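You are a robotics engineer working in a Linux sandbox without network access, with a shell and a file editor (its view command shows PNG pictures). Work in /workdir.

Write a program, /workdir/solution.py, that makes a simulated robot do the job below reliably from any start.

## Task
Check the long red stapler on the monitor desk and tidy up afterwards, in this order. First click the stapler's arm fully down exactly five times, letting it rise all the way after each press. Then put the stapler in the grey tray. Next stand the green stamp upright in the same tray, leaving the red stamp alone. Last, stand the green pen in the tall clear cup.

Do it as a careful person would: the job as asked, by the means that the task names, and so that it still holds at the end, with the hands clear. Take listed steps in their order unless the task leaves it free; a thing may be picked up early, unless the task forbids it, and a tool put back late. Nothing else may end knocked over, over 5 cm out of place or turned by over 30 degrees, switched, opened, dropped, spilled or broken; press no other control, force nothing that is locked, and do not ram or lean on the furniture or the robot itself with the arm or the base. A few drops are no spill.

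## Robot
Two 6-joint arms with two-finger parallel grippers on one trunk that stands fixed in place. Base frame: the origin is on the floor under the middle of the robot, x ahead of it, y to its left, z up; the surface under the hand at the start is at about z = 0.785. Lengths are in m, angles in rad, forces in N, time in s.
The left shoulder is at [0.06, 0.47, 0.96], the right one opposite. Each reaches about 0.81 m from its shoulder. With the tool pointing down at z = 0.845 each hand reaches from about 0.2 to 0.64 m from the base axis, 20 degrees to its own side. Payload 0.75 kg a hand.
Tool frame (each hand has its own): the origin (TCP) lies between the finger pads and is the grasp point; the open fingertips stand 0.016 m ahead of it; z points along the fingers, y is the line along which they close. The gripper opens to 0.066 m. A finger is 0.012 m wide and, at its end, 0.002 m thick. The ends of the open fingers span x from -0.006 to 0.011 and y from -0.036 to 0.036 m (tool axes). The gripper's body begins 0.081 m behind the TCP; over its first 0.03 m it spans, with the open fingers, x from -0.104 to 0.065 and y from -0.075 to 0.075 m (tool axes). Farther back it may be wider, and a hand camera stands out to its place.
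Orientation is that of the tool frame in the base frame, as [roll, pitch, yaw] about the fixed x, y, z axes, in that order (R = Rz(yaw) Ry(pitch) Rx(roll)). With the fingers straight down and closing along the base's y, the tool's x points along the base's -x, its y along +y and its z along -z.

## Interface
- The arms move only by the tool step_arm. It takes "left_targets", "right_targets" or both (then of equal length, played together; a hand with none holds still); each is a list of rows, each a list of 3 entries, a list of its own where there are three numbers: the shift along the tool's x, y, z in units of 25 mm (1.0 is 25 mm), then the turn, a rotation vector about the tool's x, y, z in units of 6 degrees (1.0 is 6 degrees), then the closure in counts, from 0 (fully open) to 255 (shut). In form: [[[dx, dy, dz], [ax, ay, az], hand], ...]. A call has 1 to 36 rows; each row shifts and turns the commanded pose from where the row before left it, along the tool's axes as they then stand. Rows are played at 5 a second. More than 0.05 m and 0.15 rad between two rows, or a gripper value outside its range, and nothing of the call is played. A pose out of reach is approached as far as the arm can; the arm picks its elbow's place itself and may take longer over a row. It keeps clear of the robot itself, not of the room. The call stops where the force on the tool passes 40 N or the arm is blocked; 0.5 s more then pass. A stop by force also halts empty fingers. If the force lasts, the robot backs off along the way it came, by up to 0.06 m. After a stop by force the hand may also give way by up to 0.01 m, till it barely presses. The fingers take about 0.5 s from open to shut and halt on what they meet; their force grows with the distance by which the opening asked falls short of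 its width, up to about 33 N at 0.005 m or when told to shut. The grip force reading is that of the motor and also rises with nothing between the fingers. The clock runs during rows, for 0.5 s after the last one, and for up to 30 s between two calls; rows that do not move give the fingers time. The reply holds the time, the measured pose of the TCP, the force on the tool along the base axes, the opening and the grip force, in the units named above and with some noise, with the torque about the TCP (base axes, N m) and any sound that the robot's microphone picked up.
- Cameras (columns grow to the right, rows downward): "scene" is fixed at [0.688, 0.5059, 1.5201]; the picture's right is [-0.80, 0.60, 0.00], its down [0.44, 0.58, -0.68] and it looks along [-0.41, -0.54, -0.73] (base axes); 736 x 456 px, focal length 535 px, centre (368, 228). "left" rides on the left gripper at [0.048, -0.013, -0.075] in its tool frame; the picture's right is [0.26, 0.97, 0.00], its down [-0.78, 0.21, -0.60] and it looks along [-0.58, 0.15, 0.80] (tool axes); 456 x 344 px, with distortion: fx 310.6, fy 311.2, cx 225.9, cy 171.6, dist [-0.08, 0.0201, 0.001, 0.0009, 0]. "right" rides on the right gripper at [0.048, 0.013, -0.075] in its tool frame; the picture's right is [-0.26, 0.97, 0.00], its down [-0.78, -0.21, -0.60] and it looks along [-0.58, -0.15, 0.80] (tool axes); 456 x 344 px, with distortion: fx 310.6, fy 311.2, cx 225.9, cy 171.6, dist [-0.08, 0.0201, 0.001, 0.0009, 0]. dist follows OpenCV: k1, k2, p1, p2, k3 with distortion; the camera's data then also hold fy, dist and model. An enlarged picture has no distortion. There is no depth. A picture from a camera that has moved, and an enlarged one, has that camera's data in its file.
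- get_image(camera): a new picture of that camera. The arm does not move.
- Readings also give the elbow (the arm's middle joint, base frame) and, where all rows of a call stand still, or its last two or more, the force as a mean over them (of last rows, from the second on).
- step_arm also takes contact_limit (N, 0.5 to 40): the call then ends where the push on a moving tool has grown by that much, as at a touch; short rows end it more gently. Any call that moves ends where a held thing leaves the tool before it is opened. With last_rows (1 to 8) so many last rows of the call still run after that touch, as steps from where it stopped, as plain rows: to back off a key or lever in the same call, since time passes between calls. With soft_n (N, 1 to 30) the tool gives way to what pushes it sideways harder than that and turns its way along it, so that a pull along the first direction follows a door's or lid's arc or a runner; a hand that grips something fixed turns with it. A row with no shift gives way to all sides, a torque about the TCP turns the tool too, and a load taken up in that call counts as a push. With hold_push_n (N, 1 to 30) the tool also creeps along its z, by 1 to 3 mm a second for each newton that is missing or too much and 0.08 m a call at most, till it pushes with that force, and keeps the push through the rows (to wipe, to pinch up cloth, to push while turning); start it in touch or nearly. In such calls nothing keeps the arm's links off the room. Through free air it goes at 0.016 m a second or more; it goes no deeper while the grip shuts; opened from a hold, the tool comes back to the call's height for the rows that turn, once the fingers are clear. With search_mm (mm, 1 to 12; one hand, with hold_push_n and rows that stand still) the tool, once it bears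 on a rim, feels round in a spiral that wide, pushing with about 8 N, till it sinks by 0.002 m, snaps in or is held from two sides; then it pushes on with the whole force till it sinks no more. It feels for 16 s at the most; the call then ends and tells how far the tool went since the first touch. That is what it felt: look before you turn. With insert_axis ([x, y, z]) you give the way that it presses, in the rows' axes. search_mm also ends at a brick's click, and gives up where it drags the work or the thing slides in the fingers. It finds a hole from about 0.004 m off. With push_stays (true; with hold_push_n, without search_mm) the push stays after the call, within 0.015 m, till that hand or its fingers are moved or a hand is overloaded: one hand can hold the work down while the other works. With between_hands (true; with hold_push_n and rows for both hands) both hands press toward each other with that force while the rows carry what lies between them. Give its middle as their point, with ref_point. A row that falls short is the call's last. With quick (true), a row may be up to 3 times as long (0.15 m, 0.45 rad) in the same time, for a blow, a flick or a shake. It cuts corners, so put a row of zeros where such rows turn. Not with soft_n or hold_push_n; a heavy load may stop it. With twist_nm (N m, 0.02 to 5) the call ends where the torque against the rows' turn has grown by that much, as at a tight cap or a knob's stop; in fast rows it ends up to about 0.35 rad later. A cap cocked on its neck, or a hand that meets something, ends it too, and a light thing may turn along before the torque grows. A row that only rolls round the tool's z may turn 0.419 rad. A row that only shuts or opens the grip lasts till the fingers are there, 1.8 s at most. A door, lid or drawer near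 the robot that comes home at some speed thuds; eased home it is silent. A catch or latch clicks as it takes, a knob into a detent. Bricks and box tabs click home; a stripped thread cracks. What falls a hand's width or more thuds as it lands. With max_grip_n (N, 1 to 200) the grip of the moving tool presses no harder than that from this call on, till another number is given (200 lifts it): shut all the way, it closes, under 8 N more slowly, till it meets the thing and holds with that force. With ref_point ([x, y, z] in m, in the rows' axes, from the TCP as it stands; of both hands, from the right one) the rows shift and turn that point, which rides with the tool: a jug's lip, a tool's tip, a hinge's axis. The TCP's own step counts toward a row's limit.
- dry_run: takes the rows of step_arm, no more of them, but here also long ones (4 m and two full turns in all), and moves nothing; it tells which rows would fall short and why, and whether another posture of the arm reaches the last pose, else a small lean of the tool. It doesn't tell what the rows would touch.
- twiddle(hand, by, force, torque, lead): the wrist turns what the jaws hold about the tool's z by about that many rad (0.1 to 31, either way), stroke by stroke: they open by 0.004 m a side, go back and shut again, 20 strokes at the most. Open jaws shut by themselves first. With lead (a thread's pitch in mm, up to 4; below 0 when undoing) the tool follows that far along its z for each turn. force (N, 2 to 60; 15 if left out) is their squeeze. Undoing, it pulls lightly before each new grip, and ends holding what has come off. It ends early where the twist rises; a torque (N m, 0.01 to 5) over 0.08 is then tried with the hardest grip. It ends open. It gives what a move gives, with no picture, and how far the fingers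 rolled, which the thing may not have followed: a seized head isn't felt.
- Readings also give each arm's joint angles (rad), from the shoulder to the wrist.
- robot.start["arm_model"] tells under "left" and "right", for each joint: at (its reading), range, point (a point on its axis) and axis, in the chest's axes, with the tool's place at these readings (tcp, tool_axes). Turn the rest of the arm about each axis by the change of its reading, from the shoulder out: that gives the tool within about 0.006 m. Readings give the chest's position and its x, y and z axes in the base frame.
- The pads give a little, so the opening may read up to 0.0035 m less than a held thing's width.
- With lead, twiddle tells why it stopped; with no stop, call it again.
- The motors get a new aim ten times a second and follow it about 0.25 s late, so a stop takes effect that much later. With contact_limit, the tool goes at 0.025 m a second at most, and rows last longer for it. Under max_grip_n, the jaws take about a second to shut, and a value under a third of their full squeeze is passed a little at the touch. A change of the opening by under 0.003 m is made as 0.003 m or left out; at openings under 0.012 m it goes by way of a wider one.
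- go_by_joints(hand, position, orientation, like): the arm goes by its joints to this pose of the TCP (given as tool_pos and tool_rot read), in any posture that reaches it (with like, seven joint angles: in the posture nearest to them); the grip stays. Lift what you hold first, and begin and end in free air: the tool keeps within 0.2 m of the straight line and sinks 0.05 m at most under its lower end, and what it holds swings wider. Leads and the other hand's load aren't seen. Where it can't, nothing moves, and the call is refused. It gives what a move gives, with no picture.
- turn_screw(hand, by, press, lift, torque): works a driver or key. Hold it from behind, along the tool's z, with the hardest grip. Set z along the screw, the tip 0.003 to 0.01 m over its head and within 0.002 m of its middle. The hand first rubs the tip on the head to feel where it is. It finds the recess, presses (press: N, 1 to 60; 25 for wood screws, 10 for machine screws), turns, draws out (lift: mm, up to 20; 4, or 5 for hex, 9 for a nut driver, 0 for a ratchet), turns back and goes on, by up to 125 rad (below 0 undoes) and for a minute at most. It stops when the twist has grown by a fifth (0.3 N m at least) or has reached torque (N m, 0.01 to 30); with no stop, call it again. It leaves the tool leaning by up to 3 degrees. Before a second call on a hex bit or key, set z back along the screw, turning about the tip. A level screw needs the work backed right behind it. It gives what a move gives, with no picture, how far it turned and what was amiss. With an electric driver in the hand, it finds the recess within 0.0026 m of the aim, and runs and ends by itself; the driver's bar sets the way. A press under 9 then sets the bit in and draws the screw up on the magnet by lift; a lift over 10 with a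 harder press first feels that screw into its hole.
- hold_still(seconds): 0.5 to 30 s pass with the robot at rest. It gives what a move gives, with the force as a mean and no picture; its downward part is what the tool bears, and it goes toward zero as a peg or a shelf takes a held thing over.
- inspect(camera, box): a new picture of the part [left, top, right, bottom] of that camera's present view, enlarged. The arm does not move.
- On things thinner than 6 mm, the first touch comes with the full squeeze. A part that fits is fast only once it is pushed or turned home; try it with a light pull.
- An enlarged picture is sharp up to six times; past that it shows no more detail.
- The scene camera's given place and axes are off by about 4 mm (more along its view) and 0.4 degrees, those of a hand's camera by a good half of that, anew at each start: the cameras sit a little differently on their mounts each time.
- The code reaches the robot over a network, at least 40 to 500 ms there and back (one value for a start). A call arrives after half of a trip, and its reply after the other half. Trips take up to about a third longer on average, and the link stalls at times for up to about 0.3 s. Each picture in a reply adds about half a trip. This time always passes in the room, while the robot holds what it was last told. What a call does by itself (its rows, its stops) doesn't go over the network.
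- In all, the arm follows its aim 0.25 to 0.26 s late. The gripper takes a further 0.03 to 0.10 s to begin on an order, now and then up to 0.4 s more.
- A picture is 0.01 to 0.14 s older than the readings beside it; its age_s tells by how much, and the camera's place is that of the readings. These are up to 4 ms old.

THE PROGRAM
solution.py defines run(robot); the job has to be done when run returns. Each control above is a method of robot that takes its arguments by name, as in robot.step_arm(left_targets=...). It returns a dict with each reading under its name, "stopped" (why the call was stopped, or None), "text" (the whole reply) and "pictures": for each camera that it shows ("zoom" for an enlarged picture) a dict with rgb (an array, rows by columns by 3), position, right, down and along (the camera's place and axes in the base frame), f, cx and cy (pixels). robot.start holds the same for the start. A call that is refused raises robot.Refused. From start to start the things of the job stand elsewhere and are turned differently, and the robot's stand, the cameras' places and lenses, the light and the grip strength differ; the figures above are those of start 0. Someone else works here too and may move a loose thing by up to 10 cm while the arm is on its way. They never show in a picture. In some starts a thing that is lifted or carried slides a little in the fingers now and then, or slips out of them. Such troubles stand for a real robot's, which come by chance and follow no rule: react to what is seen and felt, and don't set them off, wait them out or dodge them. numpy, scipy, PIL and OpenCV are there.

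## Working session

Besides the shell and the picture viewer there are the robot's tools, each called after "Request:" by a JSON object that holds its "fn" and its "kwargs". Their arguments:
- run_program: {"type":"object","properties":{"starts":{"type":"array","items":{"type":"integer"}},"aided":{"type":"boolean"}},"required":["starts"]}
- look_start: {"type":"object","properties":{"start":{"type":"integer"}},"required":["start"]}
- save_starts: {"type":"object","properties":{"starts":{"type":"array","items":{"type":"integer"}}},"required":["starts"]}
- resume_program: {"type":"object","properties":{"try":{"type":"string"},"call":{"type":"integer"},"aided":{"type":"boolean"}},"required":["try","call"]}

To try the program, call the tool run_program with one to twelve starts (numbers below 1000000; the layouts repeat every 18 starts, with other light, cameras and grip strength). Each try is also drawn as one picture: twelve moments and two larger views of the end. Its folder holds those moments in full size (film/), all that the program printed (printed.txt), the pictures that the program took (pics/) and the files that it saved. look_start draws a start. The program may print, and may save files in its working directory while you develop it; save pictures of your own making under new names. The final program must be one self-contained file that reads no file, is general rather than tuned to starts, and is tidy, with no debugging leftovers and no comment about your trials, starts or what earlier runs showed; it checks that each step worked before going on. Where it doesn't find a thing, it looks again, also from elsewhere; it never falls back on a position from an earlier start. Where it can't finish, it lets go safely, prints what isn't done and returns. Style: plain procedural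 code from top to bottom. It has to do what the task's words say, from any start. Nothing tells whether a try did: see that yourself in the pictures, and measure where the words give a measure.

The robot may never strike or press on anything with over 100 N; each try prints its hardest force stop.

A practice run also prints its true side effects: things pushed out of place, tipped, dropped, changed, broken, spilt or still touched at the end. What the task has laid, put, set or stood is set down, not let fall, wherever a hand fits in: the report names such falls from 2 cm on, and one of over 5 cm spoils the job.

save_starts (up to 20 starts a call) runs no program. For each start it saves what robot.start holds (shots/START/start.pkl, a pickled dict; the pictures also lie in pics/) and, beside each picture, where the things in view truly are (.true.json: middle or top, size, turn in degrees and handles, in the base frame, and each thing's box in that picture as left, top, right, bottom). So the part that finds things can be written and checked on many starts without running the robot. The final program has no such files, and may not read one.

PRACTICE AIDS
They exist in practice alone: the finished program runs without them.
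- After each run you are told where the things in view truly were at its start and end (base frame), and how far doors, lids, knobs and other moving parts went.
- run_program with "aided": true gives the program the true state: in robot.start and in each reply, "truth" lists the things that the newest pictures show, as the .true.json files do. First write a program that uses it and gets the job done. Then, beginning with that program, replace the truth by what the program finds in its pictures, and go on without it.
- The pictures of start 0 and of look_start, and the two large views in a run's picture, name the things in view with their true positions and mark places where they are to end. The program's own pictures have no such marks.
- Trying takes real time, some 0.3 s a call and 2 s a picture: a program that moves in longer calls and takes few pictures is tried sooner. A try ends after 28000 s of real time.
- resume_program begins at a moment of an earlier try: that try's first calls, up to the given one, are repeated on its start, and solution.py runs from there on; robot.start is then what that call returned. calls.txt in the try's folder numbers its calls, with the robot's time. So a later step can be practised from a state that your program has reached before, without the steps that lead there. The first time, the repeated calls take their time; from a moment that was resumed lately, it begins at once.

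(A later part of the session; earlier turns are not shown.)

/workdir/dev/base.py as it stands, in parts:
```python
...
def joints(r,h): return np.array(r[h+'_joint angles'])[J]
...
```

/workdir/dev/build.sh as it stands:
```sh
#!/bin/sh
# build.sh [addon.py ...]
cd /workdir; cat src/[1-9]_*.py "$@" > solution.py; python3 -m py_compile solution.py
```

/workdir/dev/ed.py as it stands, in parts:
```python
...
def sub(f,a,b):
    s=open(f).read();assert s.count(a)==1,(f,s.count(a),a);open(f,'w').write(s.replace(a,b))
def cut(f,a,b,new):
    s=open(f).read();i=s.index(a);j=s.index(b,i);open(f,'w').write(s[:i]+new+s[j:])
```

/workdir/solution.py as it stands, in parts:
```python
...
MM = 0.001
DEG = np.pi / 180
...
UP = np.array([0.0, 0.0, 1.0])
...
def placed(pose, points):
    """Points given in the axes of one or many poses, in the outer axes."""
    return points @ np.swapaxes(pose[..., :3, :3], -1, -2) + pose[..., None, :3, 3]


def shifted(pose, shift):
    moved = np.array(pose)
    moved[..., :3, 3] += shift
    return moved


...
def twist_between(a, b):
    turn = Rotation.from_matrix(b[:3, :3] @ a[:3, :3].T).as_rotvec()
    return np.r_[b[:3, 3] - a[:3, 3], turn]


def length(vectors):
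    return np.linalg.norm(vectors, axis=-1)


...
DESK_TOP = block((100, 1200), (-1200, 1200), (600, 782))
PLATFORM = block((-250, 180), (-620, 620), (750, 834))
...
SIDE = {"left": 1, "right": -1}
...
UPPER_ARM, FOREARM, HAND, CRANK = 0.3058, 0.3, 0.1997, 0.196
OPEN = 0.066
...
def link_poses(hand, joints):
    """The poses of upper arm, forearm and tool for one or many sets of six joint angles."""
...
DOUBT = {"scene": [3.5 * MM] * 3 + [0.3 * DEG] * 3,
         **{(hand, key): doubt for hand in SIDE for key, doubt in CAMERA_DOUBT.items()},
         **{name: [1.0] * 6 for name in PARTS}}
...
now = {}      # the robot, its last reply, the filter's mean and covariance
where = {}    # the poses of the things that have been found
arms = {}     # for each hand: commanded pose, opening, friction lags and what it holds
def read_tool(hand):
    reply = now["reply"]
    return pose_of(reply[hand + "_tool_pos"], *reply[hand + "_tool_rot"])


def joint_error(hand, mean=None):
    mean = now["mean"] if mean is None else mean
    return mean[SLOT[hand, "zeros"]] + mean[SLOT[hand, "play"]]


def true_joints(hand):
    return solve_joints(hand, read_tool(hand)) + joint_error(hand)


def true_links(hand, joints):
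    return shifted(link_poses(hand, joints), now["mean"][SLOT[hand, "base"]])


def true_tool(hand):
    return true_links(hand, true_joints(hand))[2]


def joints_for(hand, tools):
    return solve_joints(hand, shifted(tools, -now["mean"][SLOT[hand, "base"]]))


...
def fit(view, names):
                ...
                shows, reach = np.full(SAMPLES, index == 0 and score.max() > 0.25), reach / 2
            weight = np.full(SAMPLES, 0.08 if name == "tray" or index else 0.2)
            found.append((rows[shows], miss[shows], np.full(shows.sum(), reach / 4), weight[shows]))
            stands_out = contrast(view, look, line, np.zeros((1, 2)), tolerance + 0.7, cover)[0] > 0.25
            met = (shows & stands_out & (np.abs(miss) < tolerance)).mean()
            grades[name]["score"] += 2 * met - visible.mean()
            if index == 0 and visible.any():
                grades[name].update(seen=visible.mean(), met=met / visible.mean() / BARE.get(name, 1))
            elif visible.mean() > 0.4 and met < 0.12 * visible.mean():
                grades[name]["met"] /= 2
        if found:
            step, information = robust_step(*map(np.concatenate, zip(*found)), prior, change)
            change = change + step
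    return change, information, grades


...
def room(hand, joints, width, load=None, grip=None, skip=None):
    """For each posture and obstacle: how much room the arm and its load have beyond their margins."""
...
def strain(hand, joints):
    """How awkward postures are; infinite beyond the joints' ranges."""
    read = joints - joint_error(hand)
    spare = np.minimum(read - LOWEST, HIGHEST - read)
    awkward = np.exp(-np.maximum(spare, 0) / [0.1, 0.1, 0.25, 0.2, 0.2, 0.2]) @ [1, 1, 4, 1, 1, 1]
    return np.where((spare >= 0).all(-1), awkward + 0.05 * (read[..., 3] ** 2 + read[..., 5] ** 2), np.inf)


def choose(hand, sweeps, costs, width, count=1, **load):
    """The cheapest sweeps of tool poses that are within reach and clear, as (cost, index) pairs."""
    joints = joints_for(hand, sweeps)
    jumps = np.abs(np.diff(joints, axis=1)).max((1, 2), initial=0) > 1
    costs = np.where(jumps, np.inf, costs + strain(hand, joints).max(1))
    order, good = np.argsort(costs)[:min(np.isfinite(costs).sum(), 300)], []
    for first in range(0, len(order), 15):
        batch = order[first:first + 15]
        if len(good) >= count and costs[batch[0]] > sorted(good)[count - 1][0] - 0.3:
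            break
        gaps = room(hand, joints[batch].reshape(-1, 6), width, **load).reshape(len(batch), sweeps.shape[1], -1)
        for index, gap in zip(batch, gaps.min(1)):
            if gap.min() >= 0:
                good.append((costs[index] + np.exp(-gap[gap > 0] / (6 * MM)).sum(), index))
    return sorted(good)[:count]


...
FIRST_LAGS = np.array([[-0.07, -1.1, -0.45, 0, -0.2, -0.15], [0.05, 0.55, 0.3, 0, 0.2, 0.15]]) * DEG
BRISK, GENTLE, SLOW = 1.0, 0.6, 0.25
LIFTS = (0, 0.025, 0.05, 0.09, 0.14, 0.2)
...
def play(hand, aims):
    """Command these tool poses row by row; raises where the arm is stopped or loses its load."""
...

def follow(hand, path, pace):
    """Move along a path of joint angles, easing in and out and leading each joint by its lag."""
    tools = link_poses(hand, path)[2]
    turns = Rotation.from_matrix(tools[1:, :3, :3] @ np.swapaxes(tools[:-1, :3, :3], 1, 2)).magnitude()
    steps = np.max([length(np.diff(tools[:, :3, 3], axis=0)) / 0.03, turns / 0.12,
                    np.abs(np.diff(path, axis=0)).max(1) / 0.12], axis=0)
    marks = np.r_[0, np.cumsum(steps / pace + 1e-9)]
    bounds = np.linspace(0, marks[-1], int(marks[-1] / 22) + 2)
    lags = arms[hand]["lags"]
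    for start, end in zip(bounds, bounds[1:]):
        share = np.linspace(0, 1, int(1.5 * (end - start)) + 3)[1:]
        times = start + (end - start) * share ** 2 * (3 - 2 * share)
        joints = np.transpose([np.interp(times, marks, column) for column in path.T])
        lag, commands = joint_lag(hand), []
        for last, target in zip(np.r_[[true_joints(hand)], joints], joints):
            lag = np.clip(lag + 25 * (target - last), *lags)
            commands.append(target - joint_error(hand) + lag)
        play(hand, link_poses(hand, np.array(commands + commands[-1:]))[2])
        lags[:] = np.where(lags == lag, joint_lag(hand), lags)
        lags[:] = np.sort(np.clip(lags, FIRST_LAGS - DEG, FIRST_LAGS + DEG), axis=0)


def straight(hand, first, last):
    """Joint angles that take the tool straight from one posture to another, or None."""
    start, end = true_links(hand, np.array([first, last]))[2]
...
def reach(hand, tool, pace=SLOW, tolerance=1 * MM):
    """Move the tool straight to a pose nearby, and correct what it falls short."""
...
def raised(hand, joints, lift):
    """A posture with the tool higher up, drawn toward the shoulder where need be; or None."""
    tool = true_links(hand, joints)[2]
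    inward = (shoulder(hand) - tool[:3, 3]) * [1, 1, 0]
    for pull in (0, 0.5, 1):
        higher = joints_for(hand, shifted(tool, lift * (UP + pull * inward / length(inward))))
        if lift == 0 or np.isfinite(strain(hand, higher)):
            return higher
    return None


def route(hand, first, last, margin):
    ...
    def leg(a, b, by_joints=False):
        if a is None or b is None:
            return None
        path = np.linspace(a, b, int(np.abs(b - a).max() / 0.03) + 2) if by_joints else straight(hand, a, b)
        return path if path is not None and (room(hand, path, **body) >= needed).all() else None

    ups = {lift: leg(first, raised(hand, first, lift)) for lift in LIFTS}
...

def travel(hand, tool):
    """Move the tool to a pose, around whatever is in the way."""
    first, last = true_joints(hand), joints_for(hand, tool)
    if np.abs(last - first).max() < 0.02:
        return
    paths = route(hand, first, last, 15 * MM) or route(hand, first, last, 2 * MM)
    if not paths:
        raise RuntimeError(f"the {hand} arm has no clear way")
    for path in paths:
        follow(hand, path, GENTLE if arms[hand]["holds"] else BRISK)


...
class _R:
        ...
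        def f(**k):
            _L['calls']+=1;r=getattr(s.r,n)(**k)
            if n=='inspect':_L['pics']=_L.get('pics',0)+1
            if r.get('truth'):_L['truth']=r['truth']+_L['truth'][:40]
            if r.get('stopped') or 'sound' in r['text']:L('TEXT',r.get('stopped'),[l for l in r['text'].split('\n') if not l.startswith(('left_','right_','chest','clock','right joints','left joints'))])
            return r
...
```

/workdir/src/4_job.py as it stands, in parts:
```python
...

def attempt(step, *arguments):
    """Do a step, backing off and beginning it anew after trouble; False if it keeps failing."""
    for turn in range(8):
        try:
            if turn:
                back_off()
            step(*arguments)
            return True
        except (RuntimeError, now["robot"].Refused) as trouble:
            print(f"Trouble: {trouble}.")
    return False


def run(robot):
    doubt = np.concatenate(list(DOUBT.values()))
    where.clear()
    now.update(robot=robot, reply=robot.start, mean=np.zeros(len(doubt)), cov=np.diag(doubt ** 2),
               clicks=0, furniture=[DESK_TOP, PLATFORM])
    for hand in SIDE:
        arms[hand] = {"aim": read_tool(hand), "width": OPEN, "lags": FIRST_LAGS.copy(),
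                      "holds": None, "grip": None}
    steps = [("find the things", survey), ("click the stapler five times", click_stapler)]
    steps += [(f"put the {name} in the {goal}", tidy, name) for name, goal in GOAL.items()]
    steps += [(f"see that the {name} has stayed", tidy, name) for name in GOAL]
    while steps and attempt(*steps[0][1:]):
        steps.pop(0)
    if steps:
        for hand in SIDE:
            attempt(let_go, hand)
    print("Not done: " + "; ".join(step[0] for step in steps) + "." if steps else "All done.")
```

View /tmp/a.png

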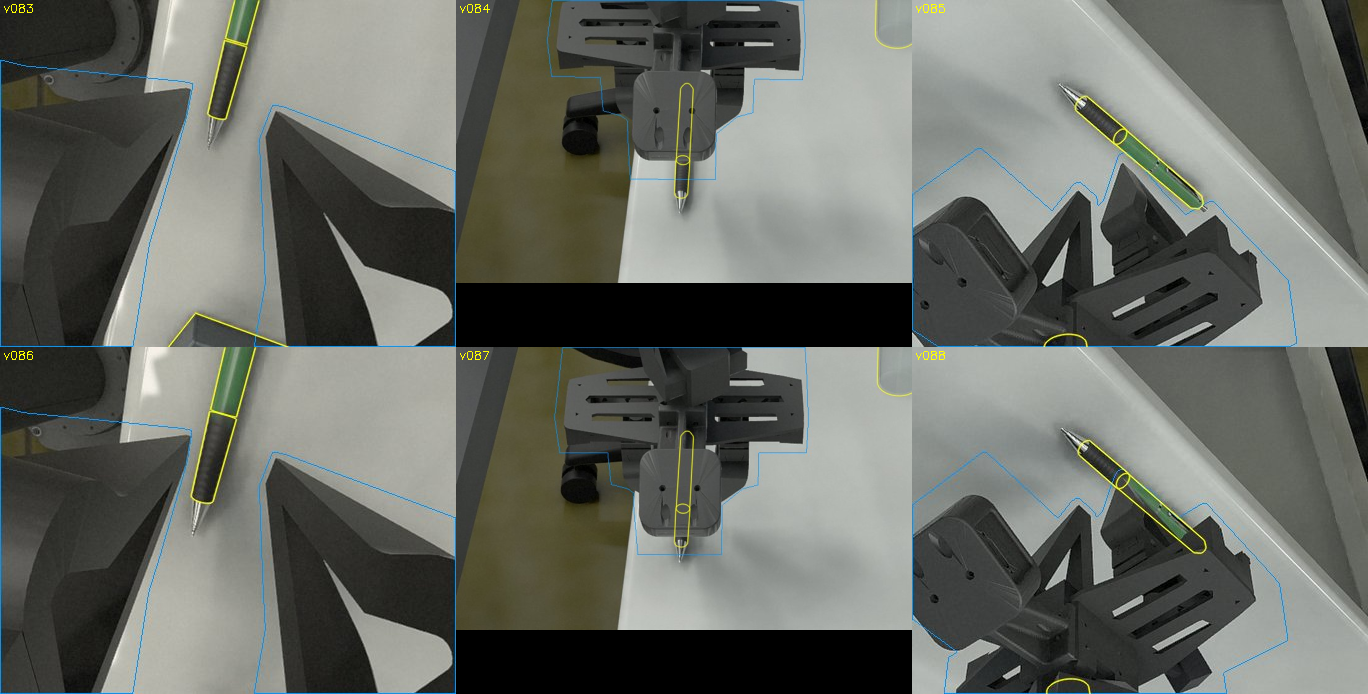

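```bash
cd /workdir && sed -n '150,260p' runs/008_start16/log.txt | grep -v " see \|   z " | sed 's/(right hand).*limit at//; s/(the readings.*//' | cut -c1-170 | head -80; sed -n '118,124p' runs/008_start16/calls.txt | cut -c1-300
```

```text
 178.9 c121 TEXT stopped in row 2  40 N 
 179.9 c121 !! play the right arm was stopped: stopped in row 2  40 N 
 179.9 c121 == back_off
 183.5 c123  reach r [559.8 -22.1 855.9] miss [ 0.6 -0.2 -4. ] 0.3deg F [-19.1 -14.3  -4.3] w35.1
 183.5 c123 == tidy stapler
 183.5 c123 == set_down stapler
 183.5 c126  look stapler True moved [0.1 0.2 0.9] [ 1.5  0.8 -4.7] TCP in thing [-1.3 -0.2 43.4] held
 186.6 c127  travel l [ 186.6  219.3 1132.8] miss [-0.8 -0.9 -1.4] 0.6deg q [-1.1 -0.6  2.   0.   1.2 -0. ] w65.9
 186.6 c127 == find tray
 186.6 c128  look tray True moved [ 0.1  0.3 -0. ] [ 0. -0.  0.] at [ 407.  -216.7  784.8] err [-1.4 -0.6]
 186.6 c129 TEXT stopped in row 3  40 N 
 188.6 c129 !! play the right arm was stopped: stopped in row 3  40 N 
 188.6 c129 == back_off
 190.6 c130  reach r [555.7 -27.5 864.8] miss [0.1 1.4 6.4] 0.9deg F [ -2.9  -0.8 -12. ] w35.1
 190.6 c130 == tidy stapler
 190.6 c130 == set_down stapler
 190.6 c133  look stapler True moved [ 0.1  0.1 -0.3] [0. 0. 0.] TCP in thing [-1.4 -0.4 43.1] held
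 190.6 c133  travel l [ 186.7  219.3 1132.8] miss [-0.6 -0.6 -1.9] 0.8deg q [-1.1 -0.6  2.   0.   1.2 -0. ] w65.9
 190.6 c133 == find tray
 190.6 c134  look tray True moved [ 0.1  0.2 -0. ] [ 0. -0.  0.] at [ 407.2 -216.4  784.8] err [-1.3 -0.4]
 190.6 c135 TEXT stopped in row 5  40 N 
 193.7 c135 !! play the right arm was stopped: stopped in row 5  40 N 
 193.7 c135 == back_off
 195.7 c136  reach r [551.3 -35.8 868.3] miss [ 0.7 -0.3  1.9] 0.4deg F [ -1.7  -2.  -11.3] w35.1
 195.7 c136 == tidy stapler
 195.7 c136 == set_down stapler
 195.7 c139  look stapler True moved [ 0.1 -0.  -0.1] [-0.2  0.   0.1] TCP in thing [-1.3 -0.4 43. ] held
 195.7 c139  travel l [ 186.8  219.4 1132.8] miss [-0.5 -0.8 -1.5] 0.8deg q [-1.1 -0.6  2.   0.   1.2 -0. ] w65.9
 195.7 c139 == find tray
 195.7 c140  look tray True moved [ 0.1  0.1 -0. ] [ 0. -0. -0.] at [ 407.4 -216.2  784.8] err [-1.2 -0.3]
 195.7 c141 TEXT stopped in row 6  40 N 
 199.1 c141 !! play the right arm was stopped: stopped in row 6  40 N 
 199.1 c141 == back_off
 201.1 c142  reach r [544.  -43.2 876.7] miss [ 0.2 -0.3  4.7] 0.5deg F [-11.6  -9.2  -9.5] w35.1
 201.1 c142 == tidy stapler
 201.1 c142 == set_down stapler
 201.1 c145  look stapler True moved [-0.2 -0.1  0. ] [-0.  -0.1 -0.2] TCP in thing [-1.4 -0.2 43.1] held
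 201.1 c145  travel l [ 186.9  219.4 1132.8] miss [-0.5 -1.  -1.2] 0.8deg q [-1.1 -0.6  2.   0.   1.2 -0. ] w65.9
 201.1 c145 == find tray
 201.1 c146  look tray True moved [ 0.1  0.1 -0. ] [ 0. -0. -0.] at [ 407.7 -216.   784.8] err [-0.9 -0.1]
 201.1 c147 TEXT stopped in row 5  40 N 
 204.2 c147 !! play the right arm was stopped: stopped in row 5  40 N 
 204.2 c147 == back_off
 206.2 c148  reach r [539.7 -46.5 886.2] miss [ 1.2 -0.1  7.2] 0.4deg F [-6.2 -4.8 -5.2] w35.1
 206.2 c148 == tidy stapler
 206.2 c148 == set_down stapler
 206.2 c151  look stapler True moved [0.2 0.1 0.3] [0.1 0.  0. ] TCP in thing [-1.1 -0.4 43.3] held
 206.2 c151  travel l [ 187.   219.5 1132.8] miss [-0.4 -1.  -0.8] 0.8deg q [-1.1 -0.6  2.   0.   1.2 -0. ] w65.9
 206.2 c151 == find tray
 206.2 c152  look tray True moved [ 0.1  0.1 -0. ] [ 0. -0. -0.] at [ 407.9 -215.8  784.8] err [-0.8  0. ]
 206.2 c153 TEXT stopped in row 5  40 N 
 209.2 c153 !! play the right arm was stopped: stopped in row 5  40 N 
 209.2 c153 == back_off
 211.2 c154  reach r [531.5 -53.3 888.4] miss [ 0.2 -0.9 -0.6] 0.4deg F [-10.7  -8.3  -6. ] w35.1
 211.2 c154 == tidy stapler
 211.2 c154 == set_down stapler
 211.2 c157  look stapler True moved [-0.3 -0.3  0.1] [ 0.1 -0.   0.1] TCP in thing [-1.2 -0.2 43.5] held
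 211.2 c157  travel l [ 187.1  219.5 1132.8] miss [-0.2 -1.  -0.4] 0.7deg q [-1.1 -0.6  2.   0.   1.2 -0. ] w65.9
 211.2 c157 == find tray
 211.2 c158  look tray True moved [ 0.   0.1 -0. ] [ 0. -0. -0.] at [ 408.1 -215.6  784.8] err [-0.7  0.2]
 211.2 c159 TEXT stopped in row 8  40 N 
 214.8 c159 !! play the right arm was stopped: stopped in row 8  40 N 
 214.8 c159 == back_off
 214.8 c159 !! reach the right hand can't reach that far
 214.8 c159 == back_off
 214.8 c159 !! reach the right hand can't reach that far
 214.8 c159 == back_off
 214.8 c159 !! reach the right hand can't reach that far
 214.8 c159 == back_off
 214.8 c159 !! reach the right hand can't reach that far
 214.8 c159 == back_off
 214.8 c159 !! reach the right hand can't reach that far
 214.8 c159 == back_off
 214.8 c159 !! reach the right hand can't reach that far
 214.8 c159 == back_off
 214.8 c159 !! reach the right hand can't reach that far
 214.8 c159 == back_off
 214.8 c159 !! reach the right hand can't reach that far
 214.8 c159 == back_off
 214.8 c159 !! reach the right hand can't reach that far
118 174.9 s step_arm
119 177.1 s step_arm
120 178.9 s step_arm
121 179.9 s step_arm
122 181.9 s step_arm
123 183.5 s step_arm
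124 183.6 s inspect
```

```bash
cd /workdir && python3 - <<'E'
import sys;sys.path.append('dev')
from ed import *
sub(V,'''            elif visible.mean() > 0.4 and met < 0.12 * visible.mean():
                grades[name]["met"] /= 2
''','''            elif visible.mean() > 0.4:
                # A second part that is plainly there, or plainly not, weighs in with the first.
                grade, share = grades[name], met / visible.mean()
                agrees = share > 0.7 if grade["met"] > 0.6 else share < 0.12
                grade["seen"] += 0.3 * (agrees and grade["seen"] > 0)
                grade["met"] /= 1 + (share < 0.12)
''')
sub(M,'''def follow(hand, path, pace):''','''def by_turns(last, target, lag, slack):
    """Commands that move the shoulder and the other joints by turns, whichever lifts the hand first.

    Near full stretch, the friction of shoulder and elbow turning against each other would read as
    a force large enough to stop the arm.
    """
    first = (np.arange(6) == 1) == (lag[1] < slack[1])
    stages, commands = np.linspace(last, target, int(abs(target[1] - last[1]) / DEG) + 2), []
    for before, after in zip(stages, stages[1:]):
        commands += [np.where(first, after + lag, before + slack)] * 2 + [after + np.where(first, slack, lag)] * 2
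    return commands, np.where(first, slack, lag)


def follow(hand, path, pace):''')
sub(M,'''            lag = np.clip(lag + 25 * (target - last), *lags)
            commands.append(target - joint_error(hand) + lag)
        play(hand, link_poses(hand, np.array(commands + commands[-1:]))[2])
''','''            lag = np.clip(lag + 25 * (target - last), *lags)
            effort = 2 * (lag - lags.mean(0))[1:3] / (np.ptp(lags, axis=0)[1:3] + 1e-6)
            if target[2] - joint_error(hand)[2] < STRETCHED and effort.prod() < -0.2:
                more, lag = by_turns(last, target, lag, lags.mean(0))
                commands += more
            else:
                commands.append(target + lag)
        play(hand, link_poses(hand, np.array(commands + commands[-1:]) - joint_error(hand))[2])
''')
sub(M,'''BRISK, GENTLE''','''STRETCHED = 0.92
BRISK, GENTLE''')
sub(M,'''        if lift == 0 or np.isfinite(strain(hand, higher)):
            return higher''','''        if lift == 0 or (np.isfinite(strain(hand, higher)) and higher[2] > min(joints[2], STRETCHED) - 0.05):
            return higher''')
sub(M,'''        return path if path is not None and (room(hand, path, **body) >= needed).all() else None
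''','''        if path is None or path[:, 2].min() < min(a[2], b[2], STRETCHED) - 0.05:
            return None
        return path if (room(hand, path, **body) >= needed).all() else None
''')
sub(M,'''    costs = np.where(jumps, np.inf, costs + strain(hand, joints).max(1))
''','''    costs = np.where(jumps, np.inf, costs + strain(hand, joints).max(1))
    costs += now["whim"] * now["dice"].random(len(costs))
''')
sub(M,'''    """The cheapest sweeps of tool poses that are within reach and clear, as (cost, index) pairs."""
''','''    """The cheapest sweeps of tool poses that are within reach and clear, as (cost, index) pairs.

    After repeated trouble the choice is varied, so as not to fail in the same way again.
    """
''')
cut(J,'def attempt(step','def run(robot)','''def succeeds(step, *arguments):
    try:
        step(*arguments)
    except (RuntimeError, now["robot"].Refused) as trouble:
        print(f"Trouble: {trouble}.")
        return False
    return True


def attempt(step, *arguments):
    """Do a step, backing off and beginning it anew after trouble; False if it keeps failing."""
    for setbacks in range(10):
        now["whim"] = max(setbacks - 1, 0)
        if succeeds(step, *arguments):
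            return True
        succeeds(back_off)
    return False


''')
sub(J,'''               clicks=0, furniture=[DESK_TOP, PLATFORM])''','''               clicks=0, furniture=[DESK_TOP, PLATFORM], dice=np.random.default_rng(0), whim=0)''')
E
cat dev/ed.py; grep -n "def attempt" -B12 -A14 src/4_job.py | head -50
cat > dev/x_stretch.py <<'E'

def run(robot):
    doubt = np.concatenate(list(DOUBT.values()))
    now.update(robot=robot, reply=robot.start, mean=np.zeros(len(doubt)), cov=np.diag(doubt ** 2),
               clicks=0, furniture=[DESK_TOP, PLATFORM], dice=np.random.default_rng(0), whim=0)
    for hand in SIDE:
        arms[hand] = {"aim": read_tool(hand), "width": OPEN, "lags": FIRST_LAGS.copy(), "holds": None, "grip": None}
    global STRETCHED
    h='right';np.set_printoptions(precision=1,suppress=True)
    def at(q3):
        return link_poses(h,np.array([0.9,1.15-q3/2-.03,q3,0,1.15-q3/2+.1,0]))[2]
    travel(h,at(1.15))
    for S in (0.92,0):
      for pace in (SLOW,GENTLE,BRISK):
        STRETCHED=S;out=[]
        for q in (0.9,0.75,0.6,0.5,0.6,0.75,0.9,1.15,.7,1.15):
            c=now['reply']['clock']
            try:
                reach(h,at(q),pace,tolerance=1*MM);s=''
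            except RuntimeError as e:s='STOP';
            out.append('%.2f%s F%.0f m%.1f t%.0f'%(q,s,length(np.array(now['reply'][h+'_wrist_force'])),length(twist_between(true_tool(h),at(q))[:3])*1e3,now['reply']['clock']-c))
        print(S,pace,' | '.join(out))
    print(at(.5)[:3,3],at(1.15)[:3,3],arms[h]['lags']/DEG)
E
dev/build.sh dev/x_stretch.py; python3 - <<'E'
import sys;sys.path.insert(0,'/workdir')
from solution import *
for q3 in (.5,.8,1.15):print(link_poses('right',np.array([0.9,1.15-q3/2-.03,q3,0,1.15-q3/2+.1,0]))[2][:3,2:].T.round(3))
E
```

```text
G,V,M,J=['/workdir/src/'+x for x in('1_geometry.py','2_vision.py','3_motion.py','4_job.py')]
def sub(f,a,b):
    s=open(f).read();assert s.count(a)==1,(f,s.count(a),a);open(f,'w').write(s.replace(a,b))
def cut(f,a,b,new):
    s=open(f).read();i=s.index(a);j=s.index(b,i);open(f,'w').write(s[:i]+new+s[j:])
378-    back_off()
379-
380-
381-def succeeds(step, *arguments):
382-    try:
383-        step(*arguments)
384-    except (RuntimeError, now["robot"].Refused) as trouble:
385-        print(f"Trouble: {trouble}.")
386-        return False
387-    return True
388-
389-
390:def attempt(step, *arguments):
391-    """Do a step, backing off and beginning it anew after trouble; False if it keeps failing."""
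392-    for setbacks in range(10):
393-        now["whim"] = max(setbacks - 1, 0)
394-        if succeeds(step, *arguments):
395-            return True
396-        succeeds(back_off)
397-    return False
398-
399-
400-def run(robot):
401-    doubt = np.concatenate(list(DOUBT.values()))
402-    where.clear()
403-    now.update(robot=robot, reply=robot.start, mean=np.zeros(len(doubt)), cov=np.diag(doubt ** 2),
404-               clicks=0, furniture=[DESK_TOP, PLATFORM], dice=np.random.default_rng(0), whim=0)
[[ 0.433  0.546 -0.717]
 [ 0.496  0.079  1.025]]
[[ 0.433  0.546 -0.717]
 [ 0.484  0.064  1.018]]
[[ 0.433  0.546 -0.717]
 [ 0.46   0.034  1.005]]
```

Request:
{"fn": "run_program", "kwargs": {"starts": [16,14,8], "aided": true}}

```text
start 16: the program ran to its end; ended at 316 s after 143 calls; force stops 32, the hardest at 40 N; side effects: none; picture: runs/009_start16/film.png
truly, at the start (base frame, m): stapler arm middle [0.471, 0.011, 0.826], turned to -0.0 degrees (shut 0.0, open 9.0); stapler middle [0.471, 0.01, 0.801], turned 106.0 degrees; scrap tray top [0.406, -0.214, 0.788], turned -144.0 degrees; passed stamp middle [0.61, 0.03, 0.82], turned -90.0 degrees; pen middle [0.43, 0.172, 0.79], turned -70.0 degrees; tall sample cup middle [0.527, 0.286, 0.828], turned 169.0 degrees; scrap tray middle [0.406, -0.214, 0.796], turned -144.0 degrees
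truly, at the end (base frame, m): stapler arm middle [0.471, 0.011, 0.826], turned to -0.0 degrees (shut 0.0, open 9.0); stapler middle [0.471, 0.01, 0.801], turned 106.0 degrees; scrap tray top [0.406, -0.214, 0.788], turned -144.0 degrees; passed stamp middle [0.61, 0.03, 0.82], turned -90.0 degrees; pen middle [0.43, 0.172, 0.79], turned -70.0 degrees; tall sample cup middle [0.527, 0.286, 0.828], turned 169.0 degrees; computer power button middle [0.677, 0.235, 0.914], slid to -0.0 (shut 0.0, open 0.004); scrap tray middle [0.406, -0.214, 0.796], turned -144.0 degrees; power adapter middle [0.715, -0.045, 0.801], turned -98.0 degrees; reject stamp middle [0.58, 0.3, 0.82], turned -90.0 degrees; tied cable bundle middle [0.726, 0.116, 0.799], turned -78.0 degrees; adapter cord middle [0.767, -0.204, 0.789]
truly, parts that move: stapler arm turns from 0 (shut) to 9 (open) degrees: -0 at the start, -0 to -0 on the way, -0 at the end; computer power button slides from 0 (shut) to 4 (open) mm: -0 at the start, -0 to -0 on the way, -0 at the end
0.92 0.25 0.90 F24 m5.1 t10 | 0.75 F5 m0.6 t9 | 0.60 F36 m16.2 t18 | 0.50 F12 m4.4 t11 | 0.60STOP F15 m3.6 t15 | 0.75STOP F11 m11.2 t1 | 0.90STOP F3 m24.4 t2 | 1.15STOP F9 m54.0 t4 | 0.70STOP F5 m5.3 t1 | 1.15STOP F3 m54.3 t4
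0.92 0.6 0.90 F9 m2.0 t14 | 0.75 F12 m0.8 t8 | 0.60 F13 m3.3 t12 | 0.50STOP F23 m7.4 t10 | 0.60 F6 m2.7 t11 | 0.75STOP F3 m15.9 t3 | 0.90STOP F22 m30.6 t1 | 1.15STOP F14 m60.3 t3 | 0.70 F10 m1.0 t3 | 1.15 F15 m1.0 t13
0.92 1.0 0.90 F18 m1.5 t8 | 0.75 F10 m1.0 t12 | 0.60 F14 m1.8 t13 | 0.50 F25 m4.1 t9 | 0.60STOP F25 m10.9 t1 | 0.75STOP F13 m18.5 t3 | 0.90STOP F7 m35.9 t1 | 1.15STOP F32 m64.7 t1 | 0.70 F8 m2.6 t9 | 1.15 F23 m2.1 t10
0 0.25 0.90 F7 m0.5 t5 | 0.75 F28 m1.9 t6 | 0.60 F12 m1.0 t6 | 0.50 F37 m2.4 t6 | 0.60STOP F19 m7.5 t1 | 0.75STOP F2 m19.9 t1 | 0.90STOP F23 m37.1 t2 | 1.15STOP F26 m67.5 t2 | 0.70STOP F3 m32.0 t1 | 1.15STOP F12 m73.3 t2
0 0.6 0.90STOP F16 m50.7 t1 | 0.75STOP F26 m39.5 t1 | 0.60STOP F24 m4.3 t3 | 0.50STOP F12 m2.1 t5 | 0.60STOP F30 m5.4 t1 | 0.75STOP F33 m13.3 t1 | 0.90STOP F35 m27.1 t1 | 1.15STOP F9 m54.4 t1 | 0.70STOP F1 m1.6 t2 | 1.15 F5 m2.3 t7
0 1.0 0.90 F31 m0.9 t3 | 0.75 F35 m0.9 t3 | 0.60 F38 m1.0 t1 | 0.50 F36 m1.6 t5 | 0.60STOP F28 m5.3 t1 | 0.75STOP F37 m11.5 t1 | 0.90STOP F35 m18.7 t1 | 1.15 F9 m2.5 t6 | 0.70 F11 m6.6 t6 | 1.15 F12 m4.3 t6
[0.5 0.1 1. ] [0.5 0.  1. ] [[-0.2 -2.1  0.2  0.2 -0.5 -0.4]
 [ 0.  -0.4  0.8  0.2 -0.3  0.1]]

start 14: the program ran to its end; ended at 464 s after 198 calls; force stops 17, the hardest at 40 N; side effects: none; picture: runs/009_start14/film.png
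truly, at the start (base frame, m): stapler arm middle [0.488, -0.045, 0.826], turned to -0.0 degrees (shut 0.0, open 9.0); stapler middle [0.487, -0.045, 0.801], turned -5.0 degrees; scrap tray top [0.428, -0.201, 0.788], turned 165.0 degrees; passed stamp middle [0.61, 0.03, 0.82], turned -90.0 degrees; pen middle [0.326, 0.099, 0.79], turned -89.0 degrees; tall sample cup middle [0.489, 0.235, 0.828], turned 0.0 degrees; scrap tray middle [0.428, -0.201, 0.796], turned 165.0 degrees; reject stamp middle [0.58, 0.3, 0.82], turned -90.0 degrees; computer power button middle [0.677, 0.235, 0.914], slid to -0.0 (shut 0.0, open 0.004)
truly, at the end (base frame, m): stapler arm middle [0.488, -0.045, 0.826], turned to -0.0 degrees (shut 0.0, open 9.0); stapler middle [0.487, -0.045, 0.801], turned -5.0 degrees; scrap tray top [0.428, -0.201, 0.788], turned 165.0 degrees; passed stamp middle [0.61, 0.03, 0.82], turned -90.0 degrees; pen middle [0.326, 0.099, 0.79], turned -89.0 degrees; tall sample cup middle [0.489, 0.235, 0.828], turned 0.0 degrees; computer power button middle [0.677, 0.235, 0.914], slid to -0.0 (shut 0.0, open 0.004); scrap tray middle [0.428, -0.201, 0.796], turned 165.0 degrees; power adapter middle [0.715, -0.045, 0.801], turned -98.0 degrees; reject stamp middle [0.58, 0.3, 0.82], turned -90.0 degrees; tied cable bundle middle [0.726, 0.116, 0.799], turned -78.0 degrees; adapter cord middle [0.767, -0.204, 0.789]
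truly, parts that move: stapler arm turns from 0 (shut) to 9 (open) degrees: -0 at the start, -0 to -0 on the way, -0 at the end; computer power button slides from 0 (shut) to 4 (open) mm: -0 at the start, -0 to -0 on the way, -0 at the end
0.92 0.25 0.90 F11 m3.1 t13 | 0.75 F29 m12.0 t19 | 0.60 F5 m6.1 t15 | 0.50 F16 m2.8 t11 | 0.60STOP F29 m5.9 t4 | 0.75STOP F4 m17.4 t3 | 0.90STOP F15 m31.1 t5 | 1.15 F12 m1.2 t19 | 0.70 F25 m5.8 t20 | 1.15 F24 m0.7 t14
0.92 0.6 0.90 F4 m3.3 t12 | 0.75 F9 m3.4 t12 | 0.60STOP F20 m1.9 t14 | 0.50 F12 m2.5 t12 | 0.60 F18 m4.9 t9 | 0.75 F13 m8.1 t9 | 0.90 F10 m2.4 t12 | 1.15 F27 m2.8 t6 | 0.70 F28 m1.2 t15 | 1.15 F18 m3.8 t13
0.92 1.0 0.90 F15 m4.3 t8 | 0.75 F10 m3.7 t11 | 0.60 F10 m4.1 t13 | 0.50 F7 m4.8 t13 | 0.60STOP F10 m3.2 t9 | 0.75STOP F30 m13.5 t1 | 0.90 F7 m1.7 t12 | 1.15 F27 m0.9 t3 | 0.70 F17 m4.4 t15 | 1.15 F14 m2.5 t10
0 0.25 0.90 F7 m1.8 t7 | 0.75 F32 m0.7 t3 | 0.60STOP F27 m2.6 t5 | 0.50 F25 m5.7 t6 | 0.60STOP F32 m7.7 t1 | 0.75STOP F30 m15.1 t1 | 0.90STOP F27 m28.2 t2 | 1.15STOP F13 m56.9 t1 | 0.70STOP F31 m18.5 t1 | 1.15 F27 m0.9 t9
0 0.6 0.90 F28 m2.5 t6 | 0.75 F28 m1.7 t6 | 0.60 F6 m3.1 t5 | 0.50STOP F26 m5.6 t4 | 0.60STOP F28 m5.3 t1 | 0.75STOP F34 m10.5 t1 | 0.90 F10 m0.8 t6 | 1.15 F3 m0.7 t6 | 0.70 F34 m0.7 t7 | 1.15 F15 m0.9 t4
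0 1.0 0.90 F34 m2.5 t6 | 0.75 F6 m3.3 t5 | 0.60 F12 m1.3 t5 | 0.50STOP F24 m2.5 t3 | 0.60STOP F34 m9.4 t1 | 0.75 F10 m1.2 t5 | 0.90 F31 m0.4 t5 | 1.15 F28 m0.7 t6 | 0.70 F39 m5.6 t6 | 1.15 F14 m0.9 t4
[0.5 0.1 1. ] [0.5 0.  1. ] [[-0.2 -2.1 -0.7  0.8 -0.1 -1.1]
 [ 0.   0.1 -0.1  0.8  0.8 -0.1]]

start 8: the program ran to its end; ended at 513 s after 221 calls; force stops 0; side effects: none; picture: runs/009_start8/film.png
truly, at the start (base frame, m): stapler arm middle [0.382, -0.002, 0.826], turned to -0.0 degrees (shut 0.0, open 9.0); stapler middle [0.381, -0.001, 0.801], turned -42.0 degrees; scrap tray top [0.377, -0.225, 0.788], turned 101.0 degrees; passed stamp middle [0.56, -0.02, 0.82], turned -90.0 degrees; pen middle [0.274, 0.152, 0.79], turned 54.0 degrees; tall sample cup middle [0.434, 0.198, 0.828], turned 90.0 degrees; scrap tray middle [0.377, -0.225, 0.796], turned 101.0 degrees; reject stamp middle [0.53, 0.25, 0.82], turned -90.0 degrees; computer power button middle [0.627, 0.185, 0.914], slid to -0.0 (shut 0.0, open 0.004); power adapter middle [0.665, -0.095, 0.801], turned -98.0 degrees
truly, at the end (base frame, m): stapler arm middle [0.382, -0.002, 0.826], turned to -0.0 degrees (shut 0.0, open 9.0); stapler middle [0.381, -0.001, 0.801], turned -42.0 degrees; scrap tray top [0.377, -0.225, 0.788], turned 101.0 degrees; passed stamp middle [0.56, -0.02, 0.82], turned -90.0 degrees; pen middle [0.274, 0.152, 0.79], turned 54.0 degrees; tall sample cup middle [0.434, 0.198, 0.828], turned 90.0 degrees; computer power button middle [0.627, 0.185, 0.914], slid to -0.0 (shut 0.0, open 0.004); reject stamp middle [0.53, 0.25, 0.82], turned -90.0 degrees; tied cable bundle middle [0.676, 0.066, 0.799], turned -78.0 degrees; power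 adapter middle [0.665, -0.095, 0.801], turned -98.0 degrees; scrap tray middle [0.377, -0.225, 0.796], turned 101.0 degrees; adapter cord middle [0.717, -0.254, 0.789]
truly, parts that move: stapler arm turns from 0 (shut) to 9 (open) degrees: -0 at the start, -0 to -0 on the way, -0 at the end; computer power button slides from 0 (shut) to 4 (open) mm: -0 at the start, -0 to -0 on the way, -0 at the end
0.92 0.25 0.90 F15 m1.3 t12 | 0.75 F15 m2.2 t14 | 0.60 F4 m1.7 t15 | 0.50 F9 m1.4 t14 | 0.60 F7 m3.7 t13 | 0.75 F19 m2.1 t14 | 0.90 F7 m2.5 t14 | 1.15 F26 m2.0 t9 | 0.70 F20 m2.3 t20 | 1.15 F25 m0.6 t15
0.92 0.6 0.90 F7 m0.6 t6 | 0.75 F7 m3.2 t13 | 0.60 F19 m2.6 t15 | 0.50 F15 m6.2 t13 | 0.60 F16 m6.8 t12 | 0.75 F12 m1.9 t11 | 0.90 F6 m2.4 t12 | 1.15 F27 m0.8 t3 | 0.70 F9 m0.7 t12 | 1.15 F16 m0.8 t13
0.92 1.0 0.90 F7 m0.8 t5 | 0.75 F7 m1.8 t11 | 0.60 F25 m7.1 t14 | 0.50 F5 m0.3 t5 | 0.60 F7 m4.7 t9 | 0.75 F16 m0.6 t10 | 0.90 F19 m1.1 t11 | 1.15 F15 m0.7 t4 | 0.70 F11 m1.1 t14 | 1.15 F9 m1.2 t10
0 0.25 0.90 F26 m2.6 t8 | 0.75 F29 m2.0 t6 | 0.60 F33 m0.7 t3 | 0.50 F24 m3.1 t6 | 0.60 F31 m2.8 t6 | 0.75 F9 m3.8 t7 | 0.90 F15 m1.5 t7 | 1.15 F9 m0.8 t7 | 0.70 F28 m3.3 t10 | 1.15 F11 m1.9 t10
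0 0.6 0.90 F28 m0.8 t4 | 0.75 F31 m0.7 t2 | 0.60 F27 m5.1 t6 | 0.50 F25 m1.3 t5 | 0.60 F6 m1.8 t5 | 0.75 F20 m4.4 t6 | 0.90 F9 m5.6 t6 | 1.15 F8 m0.9 t6 | 0.70 F29 m0.5 t7 | 1.15 F9 m0.9 t6
0 1.0 0.90 F9 m0.7 t4 | 0.75 F30 m0.4 t2 | 0.60 F16 m1.0 t4 | 0.50 F3 m1.8 t5 | 0.60 F35 m7.9 t5 | 0.75 F13 m4.2 t5 | 0.90 F9 m5.9 t5 | 1.15 F8 m4.2 t6 | 0.70 F3 m4.5 t6 | 1.15 F15 m4.5 t6
[0.5 0.1 1. ] [0.5 0.  1. ] [[-0.  -2.1  0.5 -0.1 -0.7 -0. ]
 [ 0.1 -0.4  1.  -0.1 -0.6  0.4]]
```

```bash
cd /workdir && python3 - <<'E'
import sys;sys.path.append('dev')
from ed import *
cut(M,'def by_turns','def follow(','')
sub(M,'''            effort = 2 * (lag - lags.mean(0))[1:3] / (np.ptp(lags, axis=0)[1:3] + 1e-6)
            if target[2] - joint_error(hand)[2] < STRETCHED and effort.prod() < -0.2:
                more, lag = by_turns(last, target, lag, lags.mean(0))
                commands += more
            else:
                commands.append(target + lag)
        play(hand, link_poses(hand, np.array(commands + commands[-1:]) - joint_error(hand))[2])
''','''            commands.append(target - joint_error(hand) + lag)
        play(hand, link_poses(hand, np.array(commands + commands[-1:]))[2])
''')
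sub(M,'''def travel(hand, tool):
    """Move the tool to a pose, around whatever is in the way."""
    first, last = true_joints(hand), joints_for(hand, tool)
    if np.abs(last - first).max() < 0.02:
        return
''','''def draw_in(hand):
    """Bend a nearly straight arm: swing it up from the shoulder, then let it down from the elbow.

    Turning against each other there, the two joints' friction would read as a force that stops the arm.
    """
    first, tool = true_joints(hand), true_tool(hand)
    bend = STRETCHED + 0.1 - first[2]
    corners = first + np.array([[0, 0, 0, 0, 0, 0], [0, -bend / 2 - 0.07, -0.01, 0, 0, 0],
                                [0, -bend / 2 - 0.06, bend, 0, 0, 0]])
    for start, end in zip(corners, corners[1:]):
        wrists = placed(true_links(hand, np.linspace(start, end, 12))[2], -HAND * UP[None])[:, 0]
        path = joints_for(hand, np.array([shifted(tool, wrist + HAND * tool[:3, 2] - tool[:3, 3]) for wrist in wrists]))
        follow(hand, path, GENTLE)


def travel(hand, tool):
    """Move the tool to a pose, around whatever is in the way."""
    last = joints_for(hand, tool)
    if np.abs(last - true_joints(hand)).max() < 0.02:
        return
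    if true_joints(hand)[2] < STRETCHED:
        draw_in(hand)
    first = true_joints(hand)
''')
E
cat > dev/x_stretch.py <<'E'

def run(robot):
    doubt = np.concatenate(list(DOUBT.values()))
    now.update(robot=robot, reply=robot.start, mean=np.zeros(len(doubt)), cov=np.diag(doubt ** 2),
               clicks=0, furniture=[DESK_TOP, PLATFORM], dice=np.random.default_rng(0), whim=0)
    for hand in SIDE:
        arms[hand] = {"aim": read_tool(hand), "width": OPEN, "lags": FIRST_LAGS.copy(), "holds": None, "grip": None}
    h='right';np.set_printoptions(precision=2,suppress=True)
    def at(q3):
        return link_poses(h,np.array([0.9,1.3-q3/2-.03,q3,0,1.3-q3/2-.1,0]))[2]
    travel(h,at(1.15));out=[]
    def do(tag,f,*a,**k):
        try:f(*a,**k);s=''
        except RuntimeError as e:s='STOP'
        out.append('%s%s q%.2f F%.0f'%(tag,s,true_joints(h)[2],length(np.array(now['reply'][h+'_wrist_force']))))
    for q in (0.9,0.85,.8,.7,.6,.5):
        do('out',reach,h,at(q),GENTLE);do('L',draw_in,h);do('back',travel,h,at(1.15))
        print(' | '.join(out));out.clear()
    for q in (1.0,0.95,0.9,0.85,.8,.7):
        for p in (SLOW,BRISK):
            do('out',reach,h,at(q),GENTLE);do('in',reach,h,at(1.2),p,.01)
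            if true_joints(h)[2]<1:do('back',travel,h,at(1.15))
        print(' | '.join(out));out.clear()
    print(at(.5)[:3,3],at(1.15)[:3,3],arms[h]['lags']/DEG)
E
dev/build.sh dev/x_stretch.py; python3 - <<'E'
import sys;sys.path.insert(0,'/workdir')
from solution import *
for q3 in (.5,.8,1.15):print(link_poses('right',np.array([0.9,1.3-q3/2-.03,q3,0,1.3-q3/2-.1,0]))[2][:3,2:].T.round(3))
E
```

```text
[[ 0.387  0.487 -0.783]
 [ 0.502  0.087  0.925]]
[[ 0.387  0.487 -0.783]
 [ 0.489  0.071  0.922]]
[[ 0.387  0.487 -0.783]
 [ 0.465  0.04   0.915]]
```

Request:
{"fn": "run_program", "kwargs": {"starts": [16,14], "aided": true}}

```text
start 16: the program ran to its end; ended at 168 s after 76 calls; force stops 2, the hardest at 40 N; side effects: none; picture: runs/010_start16/film.png
truly, at the start (base frame, m): stapler arm middle [0.471, 0.011, 0.826], turned to -0.0 degrees (shut 0.0, open 9.0); stapler middle [0.471, 0.01, 0.801], turned 106.0 degrees; scrap tray top [0.406, -0.214, 0.788], turned -144.0 degrees; passed stamp middle [0.61, 0.03, 0.82], turned -90.0 degrees; pen middle [0.43, 0.172, 0.79], turned -70.0 degrees; tall sample cup middle [0.527, 0.286, 0.828], turned 169.0 degrees; scrap tray middle [0.406, -0.214, 0.796], turned -144.0 degrees
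truly, at the end (base frame, m): stapler arm middle [0.471, 0.011, 0.826], turned to -0.0 degrees (shut 0.0, open 9.0); stapler middle [0.471, 0.01, 0.801], turned 106.0 degrees; scrap tray top [0.406, -0.214, 0.788], turned -144.0 degrees; passed stamp middle [0.61, 0.03, 0.82], turned -90.0 degrees; pen middle [0.43, 0.172, 0.79], turned -70.0 degrees; tall sample cup middle [0.527, 0.286, 0.828], turned 169.0 degrees; scrap tray middle [0.406, -0.214, 0.796], turned -144.0 degrees; power adapter middle [0.715, -0.045, 0.801], turned -98.0 degrees; computer power button middle [0.677, 0.235, 0.914], slid to -0.0 (shut 0.0, open 0.004); tied cable bundle middle [0.726, 0.116, 0.799], turned -78.0 degrees; reject stamp middle [0.58, 0.3, 0.82], turned -90.0 degrees; adapter cord middle [0.767, -0.204, 0.789]
truly, parts that move: stapler arm turns from 0 (shut) to 9 (open) degrees: -0 at the start, -0 to -0 on the way, -0 at the end; computer power button slides from 0 (shut) to 4 (open) mm: -0 at the start, -0 to -0 on the way, -0 at the end
out q0.90 F7 | L q1.02 F10 | back q1.14 F30
out q0.84 F32 | L q1.02 F9 | back q1.17 F29
out q0.80 F17 | L q1.02 F8 | back q1.15 F8
out q0.70 F39 | L q1.02 F8 | back q1.16 F25
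outSTOP q0.61 F15 | L q1.04 F10 | back q1.15 F9
out q0.48 F13 | L q1.01 F10 | back q1.16 F9
out q1.00 F27 | in q1.20 F29 | out q1.00 F29 | in q1.20 F29
out q0.95 F29 | in q1.20 F29 | out q0.95 F29 | in q1.20 F28
out q0.89 F32 | in q1.20 F29 | out q0.89 F33 | in q1.20 F28
out q0.84 F33 | in q1.20 F28 | out q0.84 F26 | in q1.19 F29
out q0.81 F34 | in q1.20 F29 | out q0.80 F35 | in q1.22 F28
out q0.70 F25 | inSTOP q0.74 F28 | back q1.15 F29 | out q0.69 F37 | in q1.20 F29
[0.5  0.09 0.93] [0.46 0.04 0.91] [[-0.07 -1.86  0.04 -0.58 -0.89  0.05]
 [ 0.11  0.68  0.98 -0.58 -0.05  0.64]]

start 14: the program ran to its end; ended at 181 s after 86 calls; force stops 0; side effects: none; picture: runs/010_start14/film.png
truly, at the start (base frame, m): stapler arm middle [0.488, -0.045, 0.826], turned to -0.0 degrees (shut 0.0, open 9.0); stapler middle [0.487, -0.045, 0.801], turned -5.0 degrees; scrap tray top [0.428, -0.201, 0.788], turned 165.0 degrees; passed stamp middle [0.61, 0.03, 0.82], turned -90.0 degrees; pen middle [0.326, 0.099, 0.79], turned -89.0 degrees; tall sample cup middle [0.489, 0.235, 0.828], turned 0.0 degrees; scrap tray middle [0.428, -0.201, 0.796], turned 165.0 degrees; reject stamp middle [0.58, 0.3, 0.82], turned -90.0 degrees; computer power button middle [0.677, 0.235, 0.914], slid to -0.0 (shut 0.0, open 0.004)
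truly, at the end (base frame, m): stapler arm middle [0.488, -0.045, 0.826], turned to -0.0 degrees (shut 0.0, open 9.0); stapler middle [0.487, -0.045, 0.801], turned -5.0 degrees; scrap tray top [0.428, -0.201, 0.788], turned 165.0 degrees; passed stamp middle [0.61, 0.03, 0.82], turned -90.0 degrees; pen middle [0.326, 0.099, 0.79], turned -89.0 degrees; tall sample cup middle [0.489, 0.235, 0.828], turned 0.0 degrees; scrap tray middle [0.428, -0.201, 0.796], turned 165.0 degrees; power adapter middle [0.715, -0.045, 0.801], turned -98.0 degrees; computer power button middle [0.677, 0.235, 0.914], slid to -0.0 (shut 0.0, open 0.004); tied cable bundle middle [0.726, 0.116, 0.799], turned -78.0 degrees; reject stamp middle [0.58, 0.3, 0.82], turned -90.0 degrees; adapter cord middle [0.767, -0.204, 0.789]
truly, parts that move: stapler arm turns from 0 (shut) to 9 (open) degrees: -0 at the start, -0 to -0 on the way, -0 at the end; computer power button slides from 0 (shut) to 4 (open) mm: -0 at the start, -0 to -0 on the way, -0 at the end
out q0.89 F5 | L q1.02 F9 | back q1.16 F28
out q0.84 F19 | L q1.03 F7 | back q1.13 F7
out q0.80 F10 | L q1.05 F9 | back q1.14 F7
out q0.70 F8 | L q1.04 F8 | back q1.15 F28
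out q0.57 F36 | L q1.03 F7 | back q1.15 F8
out q0.52 F15 | L q1.03 F9 | back q1.15 F28
out q1.00 F31 | in q1.19 F28 | out q1.00 F27 | in q1.21 F27
out q0.95 F22 | in q1.20 F27 | out q0.95 F28 | in q1.21 F27
out q0.92 F32 | in q1.19 F26 | out q0.90 F8 | in q1.21 F27
out q0.86 F14 | in q1.19 F27 | out q0.86 F8 | in q1.20 F27
out q0.80 F9 | in q1.19 F27 | out q0.80 F31 | in q1.20 F28
out q0.71 F9 | in q1.20 F27 | out q0.69 F32 | in q1.19 F27
[0.5  0.09 0.93] [0.46 0.04 0.91] [[-0.19 -2.1   0.08 -0.13 -0.18 -0.2 ]
 [-0.06  0.37  0.7  -0.13 -0.08  0.06]]
```

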